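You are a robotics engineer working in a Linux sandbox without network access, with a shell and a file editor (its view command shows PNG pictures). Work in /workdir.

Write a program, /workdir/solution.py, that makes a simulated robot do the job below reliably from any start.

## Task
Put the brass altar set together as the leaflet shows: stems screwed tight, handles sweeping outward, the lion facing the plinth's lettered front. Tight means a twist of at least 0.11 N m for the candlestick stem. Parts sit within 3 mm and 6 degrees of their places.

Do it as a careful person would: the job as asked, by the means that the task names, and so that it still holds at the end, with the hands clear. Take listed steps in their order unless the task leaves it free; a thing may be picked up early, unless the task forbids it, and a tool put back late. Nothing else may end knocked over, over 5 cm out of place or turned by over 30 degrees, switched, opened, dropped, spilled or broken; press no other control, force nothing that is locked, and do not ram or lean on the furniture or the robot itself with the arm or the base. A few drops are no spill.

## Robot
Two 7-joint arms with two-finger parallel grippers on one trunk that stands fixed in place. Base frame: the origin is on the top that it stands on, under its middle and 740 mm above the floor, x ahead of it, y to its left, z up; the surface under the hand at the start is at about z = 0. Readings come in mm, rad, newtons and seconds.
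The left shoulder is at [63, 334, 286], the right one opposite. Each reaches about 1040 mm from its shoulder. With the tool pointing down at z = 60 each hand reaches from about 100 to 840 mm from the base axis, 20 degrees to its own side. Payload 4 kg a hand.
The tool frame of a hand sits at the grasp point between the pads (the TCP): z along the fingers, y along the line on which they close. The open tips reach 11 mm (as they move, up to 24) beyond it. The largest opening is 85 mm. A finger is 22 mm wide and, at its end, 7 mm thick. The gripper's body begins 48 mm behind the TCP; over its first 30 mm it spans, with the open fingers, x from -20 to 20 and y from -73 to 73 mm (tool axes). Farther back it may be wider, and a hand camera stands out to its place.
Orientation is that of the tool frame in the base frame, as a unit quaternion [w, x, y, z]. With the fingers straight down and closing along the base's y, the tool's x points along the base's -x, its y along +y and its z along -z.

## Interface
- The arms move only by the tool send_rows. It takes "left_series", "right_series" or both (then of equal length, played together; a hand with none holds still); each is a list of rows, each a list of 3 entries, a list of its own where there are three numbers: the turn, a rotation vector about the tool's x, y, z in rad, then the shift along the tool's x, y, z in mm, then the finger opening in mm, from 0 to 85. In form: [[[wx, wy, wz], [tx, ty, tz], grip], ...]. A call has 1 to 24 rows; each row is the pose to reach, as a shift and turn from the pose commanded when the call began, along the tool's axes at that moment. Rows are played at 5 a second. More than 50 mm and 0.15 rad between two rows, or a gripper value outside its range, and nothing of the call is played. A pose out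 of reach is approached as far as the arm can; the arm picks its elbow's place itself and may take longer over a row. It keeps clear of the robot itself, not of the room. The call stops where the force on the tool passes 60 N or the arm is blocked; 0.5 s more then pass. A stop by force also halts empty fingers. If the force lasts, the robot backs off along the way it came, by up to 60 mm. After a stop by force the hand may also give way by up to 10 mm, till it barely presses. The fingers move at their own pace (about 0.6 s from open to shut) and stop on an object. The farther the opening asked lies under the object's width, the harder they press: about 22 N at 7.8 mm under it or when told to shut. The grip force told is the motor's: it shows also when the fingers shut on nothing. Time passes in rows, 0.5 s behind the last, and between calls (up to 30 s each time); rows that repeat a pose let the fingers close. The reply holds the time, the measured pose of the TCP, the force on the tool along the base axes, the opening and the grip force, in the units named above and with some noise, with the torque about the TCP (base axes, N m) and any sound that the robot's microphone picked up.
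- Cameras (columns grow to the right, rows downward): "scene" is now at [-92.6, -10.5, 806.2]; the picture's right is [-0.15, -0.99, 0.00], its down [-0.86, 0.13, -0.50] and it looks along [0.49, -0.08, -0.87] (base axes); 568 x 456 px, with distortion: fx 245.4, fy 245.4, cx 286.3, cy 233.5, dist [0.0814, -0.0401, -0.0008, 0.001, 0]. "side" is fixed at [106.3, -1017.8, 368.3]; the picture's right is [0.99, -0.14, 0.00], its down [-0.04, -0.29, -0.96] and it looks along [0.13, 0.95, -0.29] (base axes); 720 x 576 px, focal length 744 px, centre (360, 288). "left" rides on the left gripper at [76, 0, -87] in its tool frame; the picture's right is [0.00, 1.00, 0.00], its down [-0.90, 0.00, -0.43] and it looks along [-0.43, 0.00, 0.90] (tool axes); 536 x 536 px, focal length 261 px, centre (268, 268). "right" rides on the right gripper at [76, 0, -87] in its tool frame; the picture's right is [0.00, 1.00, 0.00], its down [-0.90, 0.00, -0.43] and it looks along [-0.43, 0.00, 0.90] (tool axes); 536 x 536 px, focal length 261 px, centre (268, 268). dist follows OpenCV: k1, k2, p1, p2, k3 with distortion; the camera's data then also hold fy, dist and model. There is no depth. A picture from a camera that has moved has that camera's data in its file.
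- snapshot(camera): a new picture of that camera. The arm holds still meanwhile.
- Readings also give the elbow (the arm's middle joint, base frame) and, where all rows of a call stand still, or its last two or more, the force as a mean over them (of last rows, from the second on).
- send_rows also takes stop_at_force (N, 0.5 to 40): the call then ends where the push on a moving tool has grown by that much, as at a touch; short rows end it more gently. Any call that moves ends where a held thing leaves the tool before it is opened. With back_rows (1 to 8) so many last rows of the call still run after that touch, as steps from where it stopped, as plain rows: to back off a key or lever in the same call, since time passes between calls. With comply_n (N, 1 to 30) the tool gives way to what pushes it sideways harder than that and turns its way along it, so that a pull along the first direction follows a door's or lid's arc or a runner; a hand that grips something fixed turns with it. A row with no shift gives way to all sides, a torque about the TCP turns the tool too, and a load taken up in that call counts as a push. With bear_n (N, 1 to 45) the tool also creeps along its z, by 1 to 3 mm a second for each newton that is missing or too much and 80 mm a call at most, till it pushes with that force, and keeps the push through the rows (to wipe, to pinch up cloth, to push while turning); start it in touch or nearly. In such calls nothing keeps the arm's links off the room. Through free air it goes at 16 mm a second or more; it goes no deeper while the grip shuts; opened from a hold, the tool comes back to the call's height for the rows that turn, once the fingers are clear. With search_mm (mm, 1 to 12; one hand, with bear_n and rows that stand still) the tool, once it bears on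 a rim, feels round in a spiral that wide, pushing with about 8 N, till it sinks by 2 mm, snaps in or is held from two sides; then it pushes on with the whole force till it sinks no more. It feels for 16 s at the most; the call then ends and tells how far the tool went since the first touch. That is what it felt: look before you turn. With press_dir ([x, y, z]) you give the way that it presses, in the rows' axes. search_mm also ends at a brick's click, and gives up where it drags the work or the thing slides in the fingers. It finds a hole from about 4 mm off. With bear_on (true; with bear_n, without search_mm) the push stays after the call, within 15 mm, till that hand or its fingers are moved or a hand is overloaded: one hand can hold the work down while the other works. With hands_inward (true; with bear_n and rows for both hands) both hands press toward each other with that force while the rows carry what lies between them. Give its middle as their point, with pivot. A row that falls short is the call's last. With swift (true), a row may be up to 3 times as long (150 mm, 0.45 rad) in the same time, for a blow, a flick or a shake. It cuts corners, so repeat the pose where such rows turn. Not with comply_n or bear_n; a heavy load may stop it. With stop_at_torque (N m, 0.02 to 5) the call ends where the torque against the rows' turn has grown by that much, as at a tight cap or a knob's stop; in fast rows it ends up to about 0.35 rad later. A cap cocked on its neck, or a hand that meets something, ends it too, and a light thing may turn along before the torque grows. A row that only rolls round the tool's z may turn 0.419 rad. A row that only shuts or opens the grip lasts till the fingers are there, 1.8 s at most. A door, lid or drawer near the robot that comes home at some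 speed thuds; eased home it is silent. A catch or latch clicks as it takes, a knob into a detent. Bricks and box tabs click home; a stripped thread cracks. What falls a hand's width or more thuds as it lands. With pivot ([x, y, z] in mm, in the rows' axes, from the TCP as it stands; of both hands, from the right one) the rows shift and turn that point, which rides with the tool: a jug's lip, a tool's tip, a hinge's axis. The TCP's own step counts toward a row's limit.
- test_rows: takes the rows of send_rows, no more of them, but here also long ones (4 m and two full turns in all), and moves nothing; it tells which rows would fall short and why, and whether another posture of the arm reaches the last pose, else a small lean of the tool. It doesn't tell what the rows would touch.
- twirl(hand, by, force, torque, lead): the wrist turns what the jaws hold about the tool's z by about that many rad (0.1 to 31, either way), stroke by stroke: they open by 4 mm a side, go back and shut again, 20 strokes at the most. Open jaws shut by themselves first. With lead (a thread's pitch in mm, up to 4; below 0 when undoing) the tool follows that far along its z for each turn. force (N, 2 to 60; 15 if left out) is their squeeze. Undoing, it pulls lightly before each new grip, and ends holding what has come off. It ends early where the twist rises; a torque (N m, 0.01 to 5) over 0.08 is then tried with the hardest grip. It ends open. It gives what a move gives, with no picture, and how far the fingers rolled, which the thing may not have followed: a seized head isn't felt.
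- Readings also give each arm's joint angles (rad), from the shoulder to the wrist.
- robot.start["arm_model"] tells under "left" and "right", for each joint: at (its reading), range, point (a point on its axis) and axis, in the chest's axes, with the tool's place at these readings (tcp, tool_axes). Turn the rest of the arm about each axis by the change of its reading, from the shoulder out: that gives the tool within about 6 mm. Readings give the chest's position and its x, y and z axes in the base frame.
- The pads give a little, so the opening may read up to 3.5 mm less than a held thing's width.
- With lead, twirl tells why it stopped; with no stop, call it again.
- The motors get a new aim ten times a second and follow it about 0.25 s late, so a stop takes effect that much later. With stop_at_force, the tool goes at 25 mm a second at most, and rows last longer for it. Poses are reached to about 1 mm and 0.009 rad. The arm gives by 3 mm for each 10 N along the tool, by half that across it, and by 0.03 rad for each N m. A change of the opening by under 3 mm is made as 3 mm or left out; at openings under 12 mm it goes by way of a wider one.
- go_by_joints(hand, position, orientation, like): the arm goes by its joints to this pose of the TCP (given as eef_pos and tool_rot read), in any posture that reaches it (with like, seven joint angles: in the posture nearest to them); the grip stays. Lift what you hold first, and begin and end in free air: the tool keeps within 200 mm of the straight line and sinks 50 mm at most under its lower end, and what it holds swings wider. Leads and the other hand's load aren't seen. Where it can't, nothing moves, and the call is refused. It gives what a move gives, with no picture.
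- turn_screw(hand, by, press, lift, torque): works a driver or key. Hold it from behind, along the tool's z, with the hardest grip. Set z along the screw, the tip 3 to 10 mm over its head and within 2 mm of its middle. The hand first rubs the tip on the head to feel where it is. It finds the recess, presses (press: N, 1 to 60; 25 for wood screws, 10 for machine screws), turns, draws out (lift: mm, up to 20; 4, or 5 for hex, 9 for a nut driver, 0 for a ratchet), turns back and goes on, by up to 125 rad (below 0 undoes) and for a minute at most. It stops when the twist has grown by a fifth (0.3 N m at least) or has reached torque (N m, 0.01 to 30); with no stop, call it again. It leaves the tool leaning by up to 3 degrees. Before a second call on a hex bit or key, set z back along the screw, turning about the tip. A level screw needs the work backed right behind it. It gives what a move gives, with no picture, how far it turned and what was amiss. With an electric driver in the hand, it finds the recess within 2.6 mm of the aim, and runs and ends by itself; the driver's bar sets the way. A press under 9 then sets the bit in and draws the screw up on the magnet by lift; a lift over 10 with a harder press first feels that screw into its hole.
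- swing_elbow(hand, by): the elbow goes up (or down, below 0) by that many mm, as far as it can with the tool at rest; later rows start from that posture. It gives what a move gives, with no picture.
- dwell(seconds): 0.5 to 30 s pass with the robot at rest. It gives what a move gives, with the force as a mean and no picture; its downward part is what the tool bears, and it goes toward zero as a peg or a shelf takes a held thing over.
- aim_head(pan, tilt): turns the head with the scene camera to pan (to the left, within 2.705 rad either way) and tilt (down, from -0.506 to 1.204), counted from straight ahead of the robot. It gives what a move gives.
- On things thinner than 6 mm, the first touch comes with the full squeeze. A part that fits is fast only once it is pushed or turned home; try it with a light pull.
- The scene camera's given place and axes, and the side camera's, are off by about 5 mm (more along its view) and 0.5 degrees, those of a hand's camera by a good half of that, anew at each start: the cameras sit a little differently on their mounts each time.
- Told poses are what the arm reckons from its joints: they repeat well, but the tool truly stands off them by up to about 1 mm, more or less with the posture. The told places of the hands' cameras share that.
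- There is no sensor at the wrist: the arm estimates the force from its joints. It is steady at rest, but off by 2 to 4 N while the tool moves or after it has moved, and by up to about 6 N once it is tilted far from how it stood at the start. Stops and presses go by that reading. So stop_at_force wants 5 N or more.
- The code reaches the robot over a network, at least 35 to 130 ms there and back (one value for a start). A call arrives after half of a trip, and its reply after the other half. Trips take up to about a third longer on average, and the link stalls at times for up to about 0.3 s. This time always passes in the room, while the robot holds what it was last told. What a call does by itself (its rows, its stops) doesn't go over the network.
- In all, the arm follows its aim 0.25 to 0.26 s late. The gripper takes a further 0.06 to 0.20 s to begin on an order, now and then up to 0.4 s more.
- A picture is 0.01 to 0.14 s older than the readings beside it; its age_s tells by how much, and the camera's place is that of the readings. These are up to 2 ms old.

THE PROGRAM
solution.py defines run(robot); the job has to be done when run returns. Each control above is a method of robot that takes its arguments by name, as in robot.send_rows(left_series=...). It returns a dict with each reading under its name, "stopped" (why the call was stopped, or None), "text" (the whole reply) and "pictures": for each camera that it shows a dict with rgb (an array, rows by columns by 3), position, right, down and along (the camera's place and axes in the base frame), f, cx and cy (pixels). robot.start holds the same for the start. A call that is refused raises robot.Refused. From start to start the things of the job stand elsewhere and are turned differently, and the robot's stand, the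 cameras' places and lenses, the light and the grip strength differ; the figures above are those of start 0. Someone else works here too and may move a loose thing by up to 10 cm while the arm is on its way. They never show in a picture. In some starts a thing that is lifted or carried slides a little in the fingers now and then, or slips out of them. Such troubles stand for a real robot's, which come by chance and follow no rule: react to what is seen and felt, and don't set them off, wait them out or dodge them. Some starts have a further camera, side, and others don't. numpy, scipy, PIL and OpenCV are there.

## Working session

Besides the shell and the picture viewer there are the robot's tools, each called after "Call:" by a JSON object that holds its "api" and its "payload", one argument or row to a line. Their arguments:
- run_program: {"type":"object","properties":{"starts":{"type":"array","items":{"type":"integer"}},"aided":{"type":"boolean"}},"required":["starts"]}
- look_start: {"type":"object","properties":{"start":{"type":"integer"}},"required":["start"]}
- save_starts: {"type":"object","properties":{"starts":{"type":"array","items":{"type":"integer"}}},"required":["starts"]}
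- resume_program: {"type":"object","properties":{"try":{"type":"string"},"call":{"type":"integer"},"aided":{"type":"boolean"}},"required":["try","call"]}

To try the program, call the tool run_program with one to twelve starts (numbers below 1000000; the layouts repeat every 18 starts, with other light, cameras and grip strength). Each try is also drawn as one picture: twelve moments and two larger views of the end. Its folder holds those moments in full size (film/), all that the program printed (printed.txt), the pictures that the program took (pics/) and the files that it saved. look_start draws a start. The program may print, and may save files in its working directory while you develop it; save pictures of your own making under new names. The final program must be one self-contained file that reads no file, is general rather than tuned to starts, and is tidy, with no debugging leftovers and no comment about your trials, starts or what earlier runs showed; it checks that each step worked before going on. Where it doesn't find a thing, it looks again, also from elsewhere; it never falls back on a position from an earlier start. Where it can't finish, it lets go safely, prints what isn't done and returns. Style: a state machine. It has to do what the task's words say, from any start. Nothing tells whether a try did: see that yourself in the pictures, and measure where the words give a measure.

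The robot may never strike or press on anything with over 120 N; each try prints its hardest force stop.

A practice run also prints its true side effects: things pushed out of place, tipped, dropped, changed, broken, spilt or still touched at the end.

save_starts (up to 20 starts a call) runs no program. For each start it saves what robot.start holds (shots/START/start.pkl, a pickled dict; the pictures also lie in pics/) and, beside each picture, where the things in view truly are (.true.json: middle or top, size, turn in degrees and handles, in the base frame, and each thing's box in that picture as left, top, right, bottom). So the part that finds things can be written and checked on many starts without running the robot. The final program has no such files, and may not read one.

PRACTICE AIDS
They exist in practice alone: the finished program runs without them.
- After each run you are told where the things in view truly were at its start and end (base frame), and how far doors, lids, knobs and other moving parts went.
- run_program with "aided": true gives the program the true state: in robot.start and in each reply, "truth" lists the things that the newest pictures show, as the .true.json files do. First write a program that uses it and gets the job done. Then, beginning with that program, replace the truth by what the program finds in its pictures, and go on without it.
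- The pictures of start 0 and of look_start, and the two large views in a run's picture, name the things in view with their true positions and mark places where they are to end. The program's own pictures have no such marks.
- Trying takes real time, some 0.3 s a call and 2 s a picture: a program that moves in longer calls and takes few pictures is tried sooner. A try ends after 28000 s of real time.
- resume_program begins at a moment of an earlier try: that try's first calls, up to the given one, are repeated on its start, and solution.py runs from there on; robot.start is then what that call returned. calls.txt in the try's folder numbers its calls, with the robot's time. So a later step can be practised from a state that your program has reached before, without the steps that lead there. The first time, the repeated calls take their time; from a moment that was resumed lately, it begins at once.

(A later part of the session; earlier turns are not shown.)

View /workdir/v/a.png

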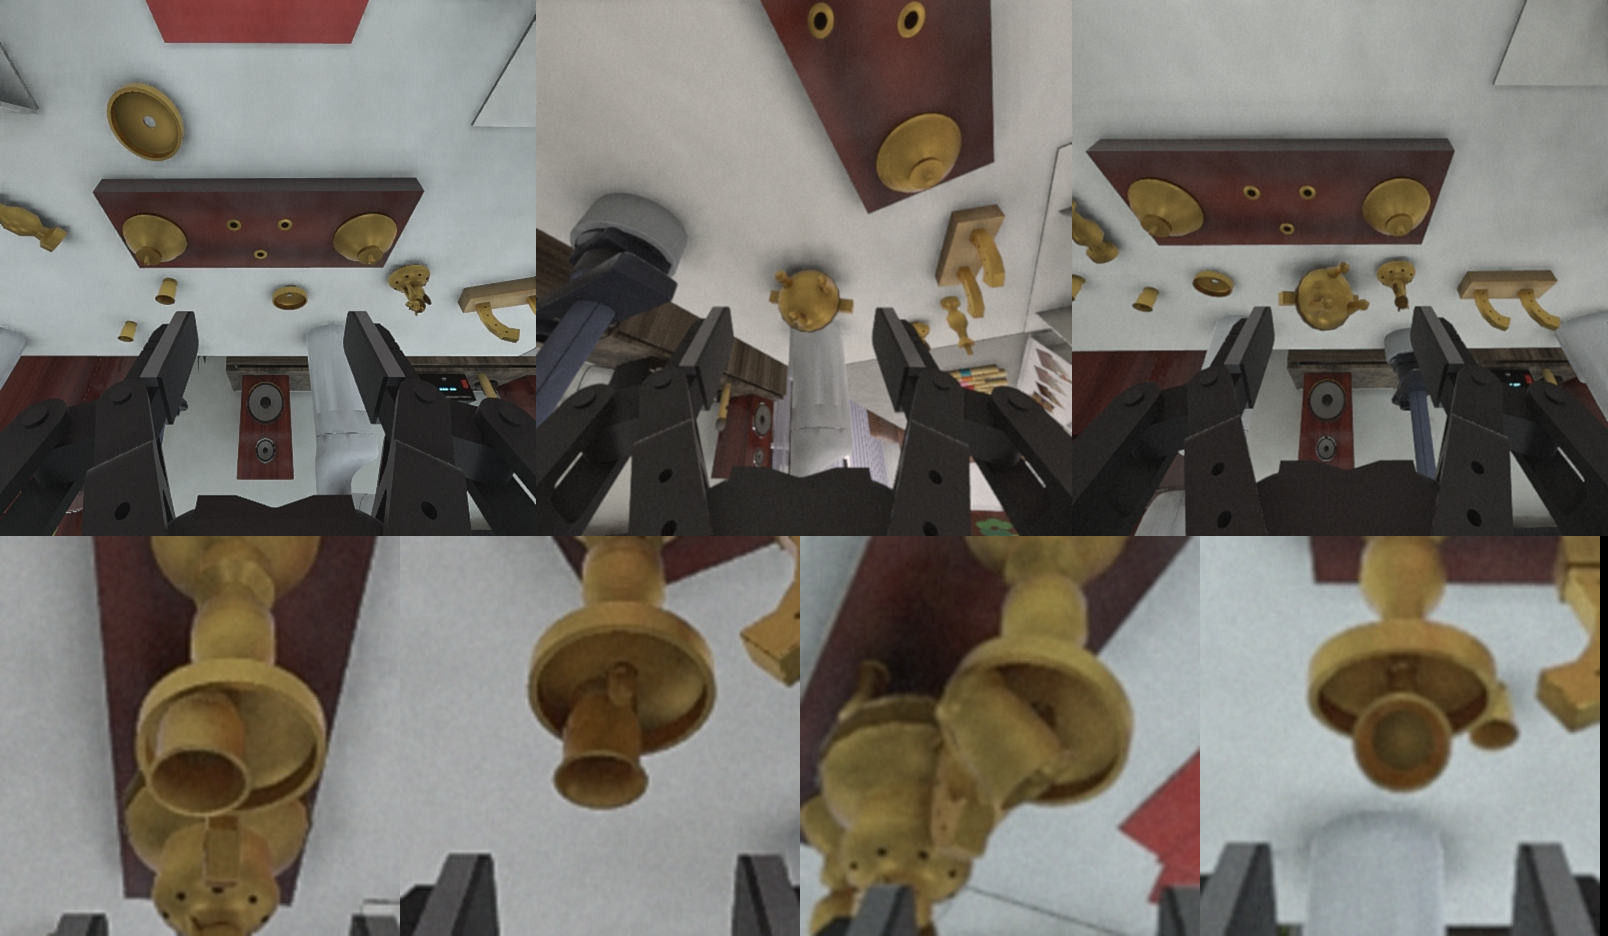

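```bash
cd /workdir; ls; ls dev src; wc -l src/*.py; cat src/f_plan.py
```

```text
dev
pics
runs
shots
solution.py
src
src_015
src_016
src_017
src_018
src_024
start0
tools_list.py
v
dev:
all_survey.sh
base0.py
build.sh
cfg.py
drop.py
ed.py
env.py
fit2.py
fit3.py
fitshape.py
guard.py
log.py
looks.py
mont.py
probe.py
probe2.py
probe_cam.py
rect.py
shapes0.py
shapes1.py
stats.py
t_crop.py
t_fall.py
t_ident.py
t_leaf.py
t_load.py
t_loadfit.py
t_loads.py
t_oracle.py
t_plan.py
t_seated.py
t_side.py
t_survey.py
t_way.py
tmp.py
track.py
world.py
x1.py
x2.py
x3.py
x4.py

src:
a_head.py
b_mesh.py
c_models.py
d_vision.py
e_motion.py
f_plan.py
g_assembly.py
   95 src/a_head.py
   73 src/b_mesh.py
  116 src/c_models.py
  568 src/d_vision.py
  322 src/e_motion.py
  241 src/f_plan.py
  528 src/g_assembly.py
 1943 total

# ---------------------------------------------------------------- seats, grasps and the choice among them

SPARES = (14.0, 7.0)        # how much wider than a part the fingers open, in the open and in a tight spot
STAND_OFFS = (90, 35, 0)    # how far back from a grasp the hand looks at the part
HOVERS = (32, 12)           # how far over a seat's entry the hand looks at it
RETREAT = 40                # how far it draws back from a part that it has let go
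TURNS = [spin(z=angle) for angle in np.arange(24) * np.pi / 12]
ALL_ROUND, ACROSS = np.arange(12) * np.pi / 6, (-np.pi / 2, np.pi / 2)

# Where a part can be held: a frame between the pads, the width there, how far the tips may pass it, the bearings of
# the hand about its z (at 0 the fingers close along its y), the least and most pitch from over its z, and a cost.
HOLDS = {
    "urn": [(shift(z=100.5), 52, 17, ALL_ROUND, (0, 1.6), 0)],
    "handle": [(shift(2, 0, 34), 12, 27, (0, np.pi), (0, 1.6), 0),
               (pose((-0.95, 0, 29.3), (0, 0.18, 0)), 15, 6, ACROSS, (0.5, 1.1), 0),
               *((pose((x, 0, z), (0, slant, 0)), width, 4, ACROSS, (0.5, 2.7), cost) for x, z, slant, width, cost in (
                   (-1.5, 21, 0, 16.5, 1), (-1.1, 8, -0.17, 16.5, 1.3), (5.2, 41.7, 0.56, 20, 1.5),
                   (17, 52.7, 1.17, 16.2, 2.5), (0, -7, 0, 8, 3), (7.4, 24.8, 1.77, 73.5, 3)))],
    "lid": [(shift(0, -1.5, 52), 18.7, 24, ACROSS, (0, 1.6), 0), (shift(z=7.6), 53, 8, ALL_ROUND, (0, 1.6), 2)],
    "stem": [(shift(z=75), 21.8, 11, (0,), (0, 0), 0), (shift(z=37), 27, 9, (0,), (0, 2.7), 0)],
    "pan": [(shift(z=8.5), 54, 6.5, (0,), (0, 1.3), 0), (shift(z=6), 54, 6, (0,), (0, 3.2), 1)],
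    "socket": [(shift(z=25), 26.8, 12, (0,), (0, 3.2), 0)],
}

# Shallower ways to hold it: how far the tips pass the frame, how far it lies off the pads' middle, and a cost.
BITES = [(3, 0, 0.8), (5, 6.5, 1.2), (5, -6.5, 1.2), (3, 7.5, 2), (3, -7.5, 2), (2.4, 8.4, 2.3), (2.4, -8.4, 2.3)]

# The tilts (degrees) at which a part is set down for a better grasp, best first; from the middling ones it rights itself.
STAGES = {"urn": (0, 90), "handle": (), "lid": (0, 25), "stem": (0,), "pan": (0, 50, 65, 78), "socket": (0, 86)}


class Seat:
    """A place for a part: at an offset from the thing in another seat, or on the table if there is none.

    The part enters it from above, depth mm before it is home. If it is free, the part may face any way.
    """

    def __init__(self, kind, under=None, offset=np.eye(4), depth=0.0, free=False, cost=0.0):
        self.kind, self.under, self.offset, self.depth, self.cost = kind, under, offset, depth, cost
        self.turns = TURNS if free else TURNS[:1]
        self.threaded = kind == "stem" and under is not None
        self.part, self.tried, self.tight = None, False, False

    @property
    def T(self):
        return self.offset if self.under is None else self.under.part.T @ self.offset

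    def holds(self, part):
        """Whether a part sits in it, within what the task allows."""
        off = inverse(self.T) @ part.T
        angle = lean_of(off) if self.kind in ROUND else norm(turn_of(off))
        return norm(part.middle - place(self.T, part.shape.middle)) < 2.5 and angle < 0.09


def altar_seats(plinth):
    """The seats of the parts, in the leaflet's order."""
    urn = Seat("urn", plinth, shift(z=PLINTH_TOP - PIN_LENGTH), PIN_LENGTH)
    handles = [Seat("handle", urn, spin(z=turn) @ shift(LUG_X, 0, LUG_TOP), TENON_LENGTH) for turn in (0, np.pi)]
    lid = Seat("lid", urn, shift(z=URN_TOP - PLUG_LENGTH), PLUG_LENGTH)
    stems = [Seat("stem", plinth, shift(x, 0, FOOT_TOP), STUD_LENGTH, True) for x in (-FOOT_X, FOOT_X)]
    pans = [Seat("pan", stem, shift(z=STEM_SHOULDER), PEG_LENGTH, True) for stem in stems]
    sockets = [Seat("socket", pan, shift(z=PAN_FLOOR), PEG_LENGTH - PAN_FLOOR, True) for pan in pans]
    return [urn, *handles, lid, *stems, *pans, *sockets]


def slot_seats(stand, parts):
    """The seats that the stand offers to a handle: its empty slots, facing any of four ways."""
    holder = Seat("stand")
    holder.part = stand
    return [Seat("handle", holder, inverse(stand.T) @ slot @ turn, TENON_LENGTH)
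            for slot in empty_slots(stand.T, parts) for turn in QUARTERS]


class Grasp:
    """A pose of the tool in a part's frame, the point of the part between the pads, its width there, and the opening."""

    def __init__(self, T, point, width, opening, cost):
        self.T, self.point, self.width, self.opening, self.cost = T, point, width, opening, cost
        self.shut, self.open = gripper(width), gripper(opening)
        self.coaxial = T[2, 2] < -0.999 and norm(T[:2, 3]) < 0.1


@functools.cache
def gripper(opening):
    return Gripper(opening)


@functools.cache
def grasps(kind):
    """The grasps of a part in which only the pads touch it, cheapest first: from deep ones to those with a pad's corner."""
    cloud, found = SHAPES[kind].cloud, []
    for frame, width, depth, bearings, (least, most), cost in HOLDS[kind]:
        pitches = [pitch for pitch in np.arange(-12, 13) * 0.26 if least <= abs(pitch) <= most]
        bites = [(depth, 0, 0), (0.6 * depth, 0, 0.3), *BITES]
        for bearing, pitch, (past, aside, surcharge) in itertools.product(bearings, pitches, bites):
            T = frame @ spin(z=bearing) @ TOOL_DOWN @ spin(y=pitch) @ shift(aside, 0, past - tip_reach(width))
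            if gripper(width + 1.5).gap(T, cloud, 1) > 0.2:
                found += [Grasp(T, frame[:3, 3], width, min(width + spare, 85.0), cost + surcharge + 1.2 * rank)
                          for rank, spare in enumerate(SPARES) if gripper(width + spare).gap(T, cloud, 4) > 2.8]
    return sorted(found, key=lambda grasp: grasp.cost)


def cheapest(options, surcharge, best=(np.inf, None)):
    """The cost and the result of the cheapest option. Each is a pair of a cost and an item; surcharge gives the
    rest of an item's cost and its result, and is only asked for items that can still beat the best so far."""
    for cost, item in sorted(options, key=lambda option: option[0]):
        if cost >= best[0]:
            break
        more, result = surcharge(item)
        if cost + more < best[0]:
            best = (cost + more, result)
    return best


def effort(arm, tool):
    lean = np.pi - lean_of(tool)
    return np.inf if lean > 1.15 else arm.strain(tool) + 1.5 * lean ** 2


def tightness(arm, grasp, tool, cloud, stand_off, swivel=False):
    """A cost for how near the hand comes to things, open on its own line and shut on the vertical."""
    checks = [(grasp.open, tool @ shift(z=-share * stand_off)) for share in (0, 0.25, 0.55, 1)]
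    checks += [(grasp.shut, lifted(tool, height)) for height in (0, 25, 55)]
    if min(grasp.shut.lowest(tool), grasp.open.lowest(tool)) < 1.2 or not all(np.isfinite(arm.strain(T)) for _, T in checks):
        return np.inf
    if swivel:
        checks += [(grasp.open, tool @ turn) for turn in TURNS[::2]]
    gap = 14.0
    for hand, T in checks:
        gap = hand.gap(T, cloud, gap)
        if gap < 2:
            return np.inf
    return ((14 - gap) / 8) ** 2 + (max(0.0, 20 - grasp.open.lowest(tool, 2)) / 15) ** 2 * 0.2


def landings(arm, grasp, grip, seats):
    """The options, with their costs, for bringing a part to one of the seats; grip is the tool's pose on the part."""
    places = [(seat, turn) for seat in seats if grasp.coaxial or not seat.threaded for turn in seat.turns]
    return [(seat.cost + effort(arm, seat.T @ turn @ grip), (seat, turn)) for seat, turn in places]


def best_landing(arm, grasp, grip, options, cloud):
    """The cost of the best of these options, and its seat with the part's turn in it."""
    def surcharge(landing):
        seat, turn = landing
        return tightness(arm, grasp, seat.T @ turn @ grip, cloud, RETREAT, seat.threaded), landing

    return cheapest(options, surcharge)


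class Job:
    """One move of a part: the arm, the grasp, the tool's pose on the part, and the seats that it may go to."""

    def __init__(self, arm, part, grasp, grip, seats):
        self.arm, self.part, self.grasp, self.grip, self.seats = arm, part, grasp, grip, seats
        self.seat, self.turn, self.tries, self.given_up = None, None, 0, False
        self.key = (arm.name, part.kind, *np.round(self.pick[:3, 1:3] * 2).ravel())

    @property
    def pick(self):
        return self.part.T @ self.grip

    @property
    def held(self):
        return self.part.base is self.arm

    @property
    def height(self):
        """How far the part is above its place in the seat."""
        return self.part.T[2, 3] - self.seat.T[2, 3]

    def over(self, height):
        """The tool's pose with the held part so high over its seat's entry."""
        return lifted(self.seat.T @ self.turn @ inverse(self.part.local), self.seat.depth + height)

    def choose_seat(self, cloud):
        """Take the best seat for the way that the part now sits in the fingers; tells whether there is one."""
        grip = inverse(self.part.local)
        landing = best_landing(self.arm, self.grasp, grip, landings(self.arm, self.grasp, grip, self.seats), cloud)[1]
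        self.seat, self.turn = landing or (None, None)
        return landing is not None


def best_job(arms, part, seats, cloud_for, setbacks):
    """The cost of the best way to take a part to one of the seats, and that job. Ways that went wrong cost more."""
    def options(tier):
        for arm, grasp in itertools.product(arms, tier):
            grips = [turn @ grasp.T for turn in (TURNS if part.kind in ROUND else TURNS[:1])]
            jobs = [Job(arm, part, grasp, grip, seats) for grip in grips if abs((part.T @ grip)[2, 1]) < 0.3]
            picks = [(effort(arm, job.pick) + 5 * job.pick[2, 1] ** 2 + 1.5 * setbacks[job.key], job) for job in jobs]
            floor = min((cost for cost, _ in picks), default=np.inf)
            if floor + grasp.cost < best[0]:
                lands = landings(arm, grasp, grasp.T, seats)
                floor += min((cost for cost, _ in lands), default=np.inf)
                yield floor + grasp.cost, (floor, arm, grasp, picks, lands)

    def surcharge(option):
        floor, arm, grasp, picks, lands = option
        pick, job = cheapest(picks, lambda job: (tightness(arm, grasp, job.pick, clouds[arm], STAND_OFFS[0]), job))
        land = best_landing(arm, grasp, grasp.T, lands, clouds[arm])[0] if job else np.inf
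        return pick + land - floor, job

    best, clouds = (np.inf, None), {arm: cloud_for(arm, part) for arm in arms}
    for cost, tier in itertools.groupby(grasps(part.kind), key=lambda grasp: grasp.cost):
        if cost < best[0]:
            best = cheapest(options(tier), surcharge, best)
    return best


def stages(part):
    """The poses in which a part may be set down on the table, best first; if it lies tipped over, last as it is.

    A handle that lies on its edge is easier to take once it has toppled onto its face.
    """
    x, y, _ = -part.T[2, :3]
    tilt, bearing = np.degrees([lean_of(part.T), np.arctan2(y, x)])
    if tilt < 20:
        return rests(part.kind, STAGES[part.kind] or (55, 0))
    on_edge = part.kind == "handle" and abs(part.T[2, 1]) < 0.5
    toppling = rests(part.kind, (tilt,), (bearing - 45, bearing + 45) if on_edge else ())
    return [*rests(part.kind, STAGES[part.kind], (bearing,)), *toppling, *rests(part.kind, (tilt,), (bearing,))]


def table_seats(part, rest, arms, cloud, count=8):
    """Places on the table for a part in such a pose, where there is room to take it up again from over its top."""
    tilt = lean_of(rest)
    around, upright, seats = cKDTree(cloud), tilt < 0.01, []
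    for x, y, turn in itertools.product(range(180, 421, 30), range(-450, 451, 30), TURNS[:1] if upright else TURNS[::2]):
        T = shift(x, y) @ turn @ rest
        middle, way = place(T, part.shape.middle), -(turn @ spin(y=min(tilt / 2, 0.95)))[:3, 2]
        room = around.query([middle, middle - 110 * way, middle - 220 * way])[0] - [part.shape.radius, 50, 50]
        if room.min() > 10:
            ease = min(effort(arm, pose(middle, arm.posture(middle, way)[2])) for arm in arms)
            cost = 2 * ease + norm(part.middle[:2] - (x, y)) / 500 + (max(0.0, 60 - room.min()) / 40) ** 2
            seats.append(Seat(part.kind, offset=T, free=upright, cost=cost))
    chosen = []
    for seat in sorted(seats, key=lambda seat: seat.cost):
        if len(chosen) < count and np.isfinite(seat.cost) and all(distance(seat.T, other.T) > 70 for other in chosen):
            chosen.append(seat)
    return chosen
```

```bash
cd /workdir; cat src/g_assembly.py
```

```text
# ---------------------------------------------------------------- the state machine

SWEEPS = [((320, 520), (330, 310), (310, 100)), ((230, 580), (390, 430), (390, 190), (270, 30))]
NUDGES = (0, 0, 1.3, -1.3, 2.6, -2.6)
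TWIST, THREAD_PITCH, THREAD_LENGTH = 0.17, 1.0, 4.0
MOST_STATES, MOST_SETBACKS, MOST_SURVEYS, MOST_INSPECTIONS = 800, 40, 10, 4


def upright(x, y, z, yaw):
    return pose((x, y, z), (0, 0, yaw)) @ TOOL_DOWN


class Assembly:
    """Each state is a method that does one step, checks it, and gives the next state."""

    def __init__(self, robot):
        self.robot = robot
        self.arms = [Arm(robot, name) for name in HANDS]
        self.plinth = Seat("plinth")
        self.seats = altar_seats(self.plinth)
        self.leaflets, self.loose, self.phantoms, self.stand = [], [], [], None
        self.views, self.spot, self.job, self.calibrated = [], None, None, False
        self.surveys, self.inspections, self.setbacks = 0, 0, collections.Counter()

    def run(self):
        state = self.begin
        for _ in range(MOST_STATES):
            try:
                state = state()
            except (Setback, self.robot.Refused) as trouble:
                print(f"{state.__name__}: {trouble}")
                self.setbacks[self.job and self.job.key] += 1
                state = self.recover
            if state is None:
                break
        self.finish()

    # ------------------------------------------------------------ what is known

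    @property
    def things(self):
        seated = [seat.part for seat in (self.plinth, *self.seats)]
        return [thing for thing in (*seated, self.stand, *self.loose, *self.leaflets) if thing]

    @property
    def open_seats(self):
        return [seat for seat in self.seats if seat.part is None]

    @property
    def missing(self):
        """The kinds of the parts that are neither in their seats nor known to lie anywhere."""
        wanted = collections.Counter(seat.kind for seat in self.open_seats)
        return list((wanted - collections.Counter(part.kind for part in self.loose)).elements())

    def cloud(self, arm, without=None):
        """Points on all that an arm's hand has to keep off: the things, the head's pole, and both arms' columns."""
        clouds = [place(thing.T, thing.shape.cloud) for thing in besides(self.things, without)]
        for other in self.arms:
            clouds += [column(*other.shoulder[:2], 48, 0, 190),
                       column(*other.shoulder[:2], 62, 190, 345 if other is arm else 750)]
        return np.vstack([*clouds, column(*POLE, 60, 0, 800)])

    def locate(self, thing, views):
        """Fit a thing to the pictures, beginning with what it stands on; tells how well they bear it out."""
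        root = [thing, *thing.bases][-1]
        if root.level:
            root.T = lifted(root.T, -root.bottom)
        if root in self.loose:
            return evidence(thing, views, self.things)
        for seat in self.seats:
            if seat.part:
                seat.part.T = seat.T
        start, tries = root.T, []
        for freedom, reaches, handicap in ((NUDGED, MEDIUM, 0), (ON_TABLE, COARSE, 0.08)):
            root.T = start
            tries.append((fit(root, views, freedom, reaches, self.things) - handicap, root.T))
        share, root.T = max(tries, key=lambda entry: entry[0])
        return share if thing is root else fit(thing, views, IN_PLACE, FINE, self.things)

    def judge(self, seat, views):
        """Note a part that the pictures show in an open seat: as done if it is home, else as loose."""
        self.loose = [part for part in self.loose if part.kind != seat.kind or distance(part.T, seat.T) > 20]
        part = detect_seated(seat, views, self.things)
        if part and seat.holds(part) and seat.tight == seat.threaded:
            seat.part = Thing(seat.kind, seat.T, seat.under.part)
        elif part:
            print(f"the {seat.kind} is in its seat, but not home")
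            self.loose.append(part)
        return part is not None

    def look_at(self, seat):
        """Close pictures of a seat, with what it is on fitted to them."""
        views = self.look_around(place(seat.T, SHAPES[seat.kind].middle), 110)
        self.locate(seat.under.part, views)
        return views

    def found_in(self, seats):
        """Whether a lost part turns up in one of these seats."""
        return any(self.judge(seat, self.look_at(seat)) for seat in seats if seat.tried and seat.under.part)

    def confirmed(self, seat, views):
        part = detect_seated(seat, views, besides(self.things, seat.part))
        return part is not None and seat.holds(part)

    def measure_load(self):
        """See how the part sits in the fingers; gives the picture, with the part screened off."""
        job, view = self.job, self.job.arm.look()
        before = job.part.T
        share = detect_load(job.part, job.grasp.point, view, self.things)
        if job.part.kind == "handle" and lean_of(inverse(before) @ job.part.T) > 0.2:
            # Too little of a handle shows between the pads to tell how far it has swung; it is taken to hang lower.
            job.part.T, share = lifted(before, -15), 0.0
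        if job.arm.width < 3 or (share < 0.25 and not job.given_up):
            raise Setback(f"the {job.part.kind} has slipped")
        view.screens.append(Thing(job.part.kind, job.part.T))
        return view

    # ------------------------------------------------------------ getting about

    def fly(self, arm, goal, load=None):
        """Go high over everything to a goal; a hand that is down among the things first finds its way out."""
        if arm.aim[2, 3] < 240:
            hand, cloud = Gripper(arm.width, load), self.cloud(arm)
            hub = arm.before(arm.aim[1, 3], arm.angles(arm.aim)[0][6])
            if not arm.take_first(routes(arm, arm.aim, hub, hand, cloud, (20, 12))):
                arm.take_first(reversed(list(ascents(arm.aim, FLIGHT_HEIGHT, hand, cloud))))
        arm.fly(goal)

    def park(self, arm):
        if not arm.parked:
            self.fly(arm, upright(130, 700 * arm.side, 400, np.pi + 1.2 * arm.side))
            arm.parked = True

    def make_ready(self, arm, goal, load=None):
        """Clear the other arm away, and bring this one high up on the way to a goal, with its elbow up."""
        self.park(*besides(self.arms, arm))
        self.fly(arm, arm.before(goal[1, 3], arm.angles(goal)[0][6]), load)

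    def travel(self, arm, goal, load=None):
        """Go to a goal on a free path; if the arm can't follow any from its posture, from a fresh one high up."""
        def ways():
            task = (arm, arm.aim, goal, Gripper(arm.width, load), self.cloud(arm))
            return itertools.chain(low_routes(*task), routes(*task, (25, 12))) if load else routes(*task, (20, 12))

        step = 20 if load else 32
        if not arm.take_first(ways(), step):
            self.make_ready(arm, goal, load)
            if not arm.take_first(ways(), step):
                raise Setback("no free way")

    def look_around(self, spot, reach):
        """Pictures of a spot from several sides, by the arm that is at work if it can get there."""
        for arm in sorted(self.arms, key=lambda arm: arm.parked):
            goals, views = viewpoints(arm, spot, reach, self.cloud(arm)), []
            if goals and arm.parked:
                self.make_ready(arm, goals[0])
            for goal in goals:
                with contextlib.suppress(Setback):
                    self.travel(arm, goal)
                    views.append(arm.look())
            if views:
                return views
        raise Setback("no place to look from")

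    # ------------------------------------------------------------ states: finding things

    def begin(self):
        for arm in self.arms:
            arm.rise()
        return self.survey

    def survey(self):
        """Look over the whole table with both hands, from other places each time, and find the plinth."""
        self.job, self.views = None, []
        self.surveys += 1
        if self.surveys > MOST_SURVEYS:
            return None
        for arm, other in (self.arms, self.arms[::-1]):
            self.park(other)
            for x, y in SWEEPS[(self.surveys - 1) % len(SWEEPS)]:
                self.fly(arm, upright(x, arm.side * y, FLIGHT_HEIGHT, np.pi) @ spin(y=0.2))
                self.views.append(arm.look())
        T = detect_plinth(self.views, self.plinth.part, [seat.part for seat in self.seats if seat.part])
        if T is None:
            return self.survey
        self.plinth.part = self.plinth.part or Thing("plinth", T)
        self.plinth.part.T = T
        return self.identify if self.calibrated else self.calibrate

    def calibrate(self):
        """Find how the cameras sit on their mounts from views of the plinth, and where the leaflets stand."""
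        plinth = self.plinth.part
        for arm in self.arms:
            self.park(arm)
        self.robot.aim_head(pan=0.0, tilt=1.0)
        overview = View(self.robot.snapshot(camera="scene")["pictures"]["scene"])
        fit(Thing("plinth", plinth.T), [overview], FIXED, COARSE, mount=overview.mount)
        self.leaflets = detect_leaflets(overview)
        for arm in self.arms:
            position, cloud = np.array([min(plinth.T[0, 3], 340), plinth.T[1, 3], 170]), self.cloud(arm)
            middle = pose(position, arm.posture(position, -UP)[2])
            goals = [goal for goal in (middle @ spin(z=roll) for roll in (-2.4, -0.8, 0.8, 2.4))
                     if np.isfinite(arm.strain(goal)) and gripper(85.0).gap(goal, cloud) > 15]
            self.make_ready(arm, goals[0] if goals else middle)
            for goal in goals:
                self.travel(arm, goal)
                self.views.append(arm.look())
            fit(Thing("plinth", plinth.T), [view for view in self.views if view.mount is arm.mount],
                (*ON_TABLE[:5], 1e-4), COARSE + FINE, mount=arm.mount)
        fit(plinth, self.views, ON_TABLE, COARSE)
        self.calibrated = True
        return self.identify

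    def examine(self):
        """Take a close look round the spot where a part was put down or lost."""
        self.job = None
        if self.found_in(seat for seat in self.open_seats if seat.under.part and norm((seat.T[:3, 3] - self.spot)[:2]) < 45):
            return self.choose
        self.views = self.look_around(self.spot, 150)
        plinth = self.plinth.part
        if norm((self.spot - plinth.middle)[:2]) < 200 and self.locate(plinth, self.views) < 0.35:
            return self.survey
        return self.identify

    def identify(self):
        """Bring what is known of the loose parts up to date with the latest pictures."""
        views, untouched = self.views, not any(seat.tried for seat in self.seats) and not self.setbacks
        gone = [thing for thing in (self.stand, *self.loose) if thing and contrast(thing, views, self.things) < 0.3]
        self.loose = [part for part in self.loose if part not in gone and part.base not in gone]
        if self.stand in gone:
            self.stand = None
        flips = (0,) if self.stand else (0, np.pi)
        wanted = self.missing * untouched + ["rack", "stand"] * (self.stand is None)
        for thing in detect(views, wanted, self.things, LAID_OUT):
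            if thing.kind in self.missing:
                self.loose.append(thing)
            elif self.stand is None:
                self.stand = Thing("stand", facing(thing.T, views, SLOT_MARKS, lambda view: -view.colour[..., 0]))
        if self.stand and "handle" in self.missing:
            self.loose += detect_handles(self.stand, views, self.things, flips)[:self.missing.count("handle")]
        self.loose += detect(views, self.missing, [*self.things, *self.phantoms], ANYHOW)
        return self.choose

    # ------------------------------------------------------------ states: taking a part

    def choose(self):
        """Plan the next move: a part to its seat if the hand can get there, else to a handier pose on the table."""
        self.job = None
        if not self.open_seats:
            return self.inspect
        if self.setbacks.total() > MOST_SETBACKS:
            return None
        kind = self.open_seats[0].kind
        seats = [seat for seat in self.open_seats if seat.kind == kind]
        parts = [part for part in self.loose if part.kind == kind]
        if not parts:
            print(f"no {kind} found; looking again")
            return self.choose if self.found_in(seats) else self.survey
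        pairs = [(part, seat) for part in parts for seat in seats if kind == "handle" or lean_of(part.T) < 0.3]
        begun = [(part, seat) for part, seat in pairs if distance(part.T, seat.T) < 20]
        self.job = self.direct_job(begun or pairs) or self.staging_job(parts, seats)
        if self.job is None:
            raise Setback(f"no way to take the {kind}")
        return self.approach

    def direct_job(self, pairs):
        """The best job for one of these pairs of a part and a seat, counting what the other part will then cost."""
        def with_sequel(job):
            moves = [(part, [seat]) for part, seat in pairs if part is not job.part and seat not in job.seats]
            return self.cost_after(job.part, job.seats[0], moves), job

        return cheapest([self.plan(part, [seat]) for part, seat in pairs], with_sequel)[1]

    def staging_job(self, parts, goals):
        """The job that gives one of the parts the best pose that it can, at a place from which it gets on well."""
        options = {part: self.stagings(part) for part in parts}
        for rank, part in itertools.product(range(max(map(len, options.values()))), parts):
            for seats in options[part][rank:rank + 1]:
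                if self.plan(part, seats)[1]:
                    lying = lean_of(seats[0].T) > 1.4
                    onward = [(part, other) for other in (options[part][:rank] if lying else []) or [goals]]
                    for seat in seats:
                        seat.cost += self.cost_after(part, seat, onward)
                    return self.plan(part, seats)[1]
        return None

    def stagings(self, part):
        """Lists of places where a part can wait for a better grasp, the best list first."""
        cloud = self.cloud(self.arms[0], part)
        slots = [slot_seats(self.stand, self.loose)] if part.kind == "handle" and self.stand else []
        return slots + [table_seats(part, rest, self.arms, cloud) for rest in stages(part)]

    def cost_after(self, part, seat, moves):
        """What the cheapest of the moves (each a part and seats) would cost once a part is in a seat."""
        start, part.T = part.T, seat.T
        costs = [self.plan(*move)[0] for move in moves]
        part.T = start
        return min(*costs, 15.0) if costs else 0.0

    def plan(self, part, seats):
        return best_job(self.arms, part, seats, self.cloud, self.setbacks)

    def approach(self):
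        """Close in on the part, looking at it on the way; it may have been moved meanwhile."""
        job, arm, part = self.job, self.job.arm, self.job.part
        planned, views = job.pick, []
        self.make_ready(arm, planned)
        arm.set_fingers(job.grasp.opening)
        for back in STAND_OFFS:
            if views:
                arm.move([job.pick @ shift(z=-back)], step=5, stop_at_force=8)
            else:
                self.travel(arm, job.pick @ shift(z=-back))
            views.append(arm.look())
            if part.base is None and len(views) == 1:
                settle(part, views, self.things, 0.06)
            if self.locate(part, views) < 0.4:
                if contrast(part, views, self.things) > 0.3 and self.setbacks[job.key]:
                    self.phantoms.append(part)
                raise Setback(f"the {part.kind} is not where it was")
            if distance(job.pick, planned) > 10 or norm(turn_of(inverse(planned) @ job.pick)) > 0.3:
                arm.move([arm.aim @ shift(z=back - STAND_OFFS[0])])
                return self.choose
        arm.move([job.pick], step=2, stop_at_force=8)
        return self.grasp

    def grasp(self):
        """Shut the fingers on the part and lift it."""
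        job, arm, part = self.job, self.job.arm, self.job.part
        job.seat, job.turn = job.seats[0], np.eye(4)
        if job.seat.threaded and distance(part.T, job.seat.T) < STUD_LENGTH - 1.5:
            return self.screw
        arm.set_fingers(0)
        if not -4.5 < arm.width - job.grasp.width < 2.5:
            raise Setback(f"the fingers shut at {arm.width:.1f} mm on the {part.kind}")
        self.loose.remove(part)
        part.put(part.T, arm)
        part.local = shift(y=-(part.local @ job.grip)[1, 3]) @ part.local
        arm.move([lifted(arm.aim, 25)], step=5, stop_at_force=25)
        self.measure_load()
        if not job.choose_seat(self.cloud(arm)):
            raise Setback(f"the {part.kind} can't be set down as it is held")
        return self.carry

    # ------------------------------------------------------------ states: putting it in

    def carry(self):
        """Bring the part over its seat."""
        job = self.job
        job.seat.tried = True
        self.travel(job.arm, job.over(HOVERS[0]), job.part)
        return self.align if job.seat.under else self.set_down

    def align(self):
        """Look at the part and its seat together, from two heights."""
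        job, arm, views = self.job, self.job.arm, []
        for height in HOVERS:
            arm.follow([job.over(height)], step=5, stop_at_force=8)
            views.append(self.measure_load())
            if self.locate(job.seat.under.part, views) < 0.3:
                raise Setback(f"the {job.seat.under.kind} is not where it was")
        return self.insert

    def lower(self, slack, nudges):
        """Lower the part till it bears on something; tells whether it is then within slack of its place.

        While it isn't, this is tried again with each nudge along the camera's line of sight, where pictures tell least.
        A loose fit is not pressed home, as that would shake the parts that are already in.
        """
        job, arm = self.job, self.job.arm
        past = -0.4 if job.seat.under and not job.seat.threaded else 4
        for nudge in nudges:
            aside = pose(nudge * unit(np.cross(arm.aim[:3, 1], UP)))
            arm.follow([raised(arm.aim, job.over(3)[2, 3]), aside @ job.over(3)], step=4, stop_at_force=8)
            arm.follow([aside @ job.over(-job.seat.depth - past)], step=1.5, stop_at_force=6)
            if job.height > slack:
                self.measure_load()
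            if job.height < slack:
                return True
        return False

    def insert(self):
        """Lower the part till it is home; if it keeps standing on the rim, feel for the hole."""
        job, arm = self.job, self.job.arm
        job.tries += 1
        slack = 2.3 + THREAD_LENGTH * job.seat.threaded
        if not self.lower(slack, NUDGES) and job.tries > 1:
            self.lower(slack, NUDGES[:1])
            arm.play([arm.aim] * 2, bear_n=10, search_mm=4, press_dir=(-arm.aim[2, :3]).tolist())
            self.measure_load()
        if -3 < job.height < slack:
            return self.screw if job.seat.threaded else self.release
        arm.move([lifted(arm.aim, job.seat.depth + 10)], step=5, stop_at_force=25)
        if job.tries < 3:
            return self.align
        raise Setback(f"the {job.part.kind} doesn't go in")

    def screw(self):
        """Turn the stem down till it is tight. On its stud it stands by itself, so a poor hold can be mended."""
        job, arm, part, seat = self.job, self.job.arm, self.job.part, self.job.seat
        if job.held and (distance(job.pick, arm.T) > 1.5 or np.pi - lean_of(arm.T) > 0.02):
            part.put(lifted(seat.T @ job.turn, THREAD_LENGTH))
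            arm.set_fingers(job.grasp.opening)
            arm.move([job.pick], step=4, stop_at_force=8)
        part.put(part.T)
        if seat.tight:
            arm.twirl(-6, 2 * TWIST, -THREAD_PITCH)
        for _ in range(5):
            arm.twirl(25, TWIST, THREAD_PITCH)
            seat.tight = "rose to the torque" in (arm.stopped or "")
            if seat.tight:
                return self.release
        raise Setback("the stem doesn't get tight")

    def set_down(self):
        """Lower the part till it bears on the table."""
        job, arm = self.job, self.job.arm
        self.setbacks[job.key] += 1
        self.measure_load()
        self.lower(3, (0, 0))
        if not arm.stopped:
            arm.follow([lifted(arm.aim, -30)], step=1.5, stop_at_force=6)
        return self.release

    def release(self):
        """Let go and draw back."""
        job, arm, part = self.job, self.job.arm, self.job.part
        part.put(part.T)
        arm.set_fingers(max(arm.width + 6, job.grasp.opening))
        if abs(arm.squeeze) > 5:
            raise Setback(f"the fingers don't open from the {part.kind}")
        arm.move([arm.aim @ shift(z=-RETREAT)], step=8)
        self.spot = part.middle
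        return self.check if job.seat.under else self.examine

    def check(self):
        """See from two sides whether the part sits where it was put."""
        job, arm, seat = self.job, self.job.arm, self.job.seat
        self.loose = [*besides(self.loose, job.part), Thing(seat.kind, seat.T)]
        views, cloud = [arm.look()], self.cloud(arm)
        aside = min((lifted(arm.aim, 40) @ spin(z=roll) for roll in (1.4, -1.4)),
                    key=lambda T: arm.strain(T) - job.grasp.open.gap(T, cloud, 25))
        if np.isfinite(arm.strain(aside)) and job.grasp.open.gap(aside, cloud) > 10:
            self.travel(arm, aside)
            views.append(arm.look())
        else:
            views += self.look_at(seat)
        self.locate(seat.under.part, views)
        if not self.judge(seat, views):
            raise Setback(f"the {seat.kind} is not where it was put")
        if seat not in self.seats and seat.part:
            self.loose.append(seat.part)
        if seat not in self.seats or seat.part is None:
            self.setbacks[job.key] += 1
        return self.choose

    # ------------------------------------------------------------ states: trouble and the end

    def recover(self):
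        """Put down what is still held; else get the hand clear, and look where the part has got to."""
        job = self.job
        if job is None:
            return self.survey
        arm, part = job.arm, job.part
        if job.held:
            arm.set_fingers(0)
            if arm.width > 3:
                return self.let_go if job.given_up else self.put_back
            part.put(lifted(part.T, -part.bottom))
        self.loose = besides(self.loose, part)
        self.spot = part.middle
        arm.set_fingers(max(arm.width, job.grasp.opening))
        arm.follow([lifted(arm.aim @ shift(z=-RETREAT), 10)], step=8)
        return self.examine

    def put_back(self):
        """Find a place on the table for a part that can't go to its seat now."""
        job, arm = self.job, self.job.arm
        job.given_up = True
        arm.follow([lifted(arm.aim, 20)], step=5, stop_at_force=25)
        self.measure_load()
        cloud = self.cloud(arm)
        for rest in stages(job.part) + FALLEN[job.part.kind]:
            job.seats = table_seats(job.part, rest, self.arms, cloud)
            if job.choose_seat(cloud):
                return self.carry
        return self.let_go

    def let_go(self):
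        """Lower the part straight down till it bears on something, and open the fingers there."""
        job, arm = self.job, self.job.arm
        job.seat = Seat(job.part.kind)
        arm.follow([lifted(arm.aim, -job.part.bottom - 10)], step=3, stop_at_force=6)
        return self.release

    def inspect(self):
        """Look the whole set over once more; a part that is not home any more is done again."""
        self.inspections += 1
        if self.inspections > MOST_INSPECTIONS:
            return None
        plinth = self.plinth.part
        views = self.look_around(plinth.middle + 70 * UP, 170)
        self.locate(plinth, views)
        for seat in self.seats:
            if not self.confirmed(seat, views) and not self.confirmed(seat, self.look_at(seat)):
                print(f"the {seat.kind} seems to be out of place")
                self.spot = seat.part.middle
                for other in [other for other in self.seats if seat.part in (other.part, *other.part.bases)]:
                    other.part = None
                return self.examine
        return None

    def finish(self):
        """Take the hands clear, and say what is not done."""
        try:
            if self.job and self.job.held:
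                self.let_go()()
            for arm in self.arms:
                self.park(arm)
        except (Setback, self.robot.Refused) as trouble:
            print(f"the hands could not be taken clear: {trouble}")
        left = [seat.kind for seat in self.open_seats]
        print(f"not in place: {', '.join(left)}" if left else "the altar set is together")


def run(robot):
    Assembly(robot).run()
```

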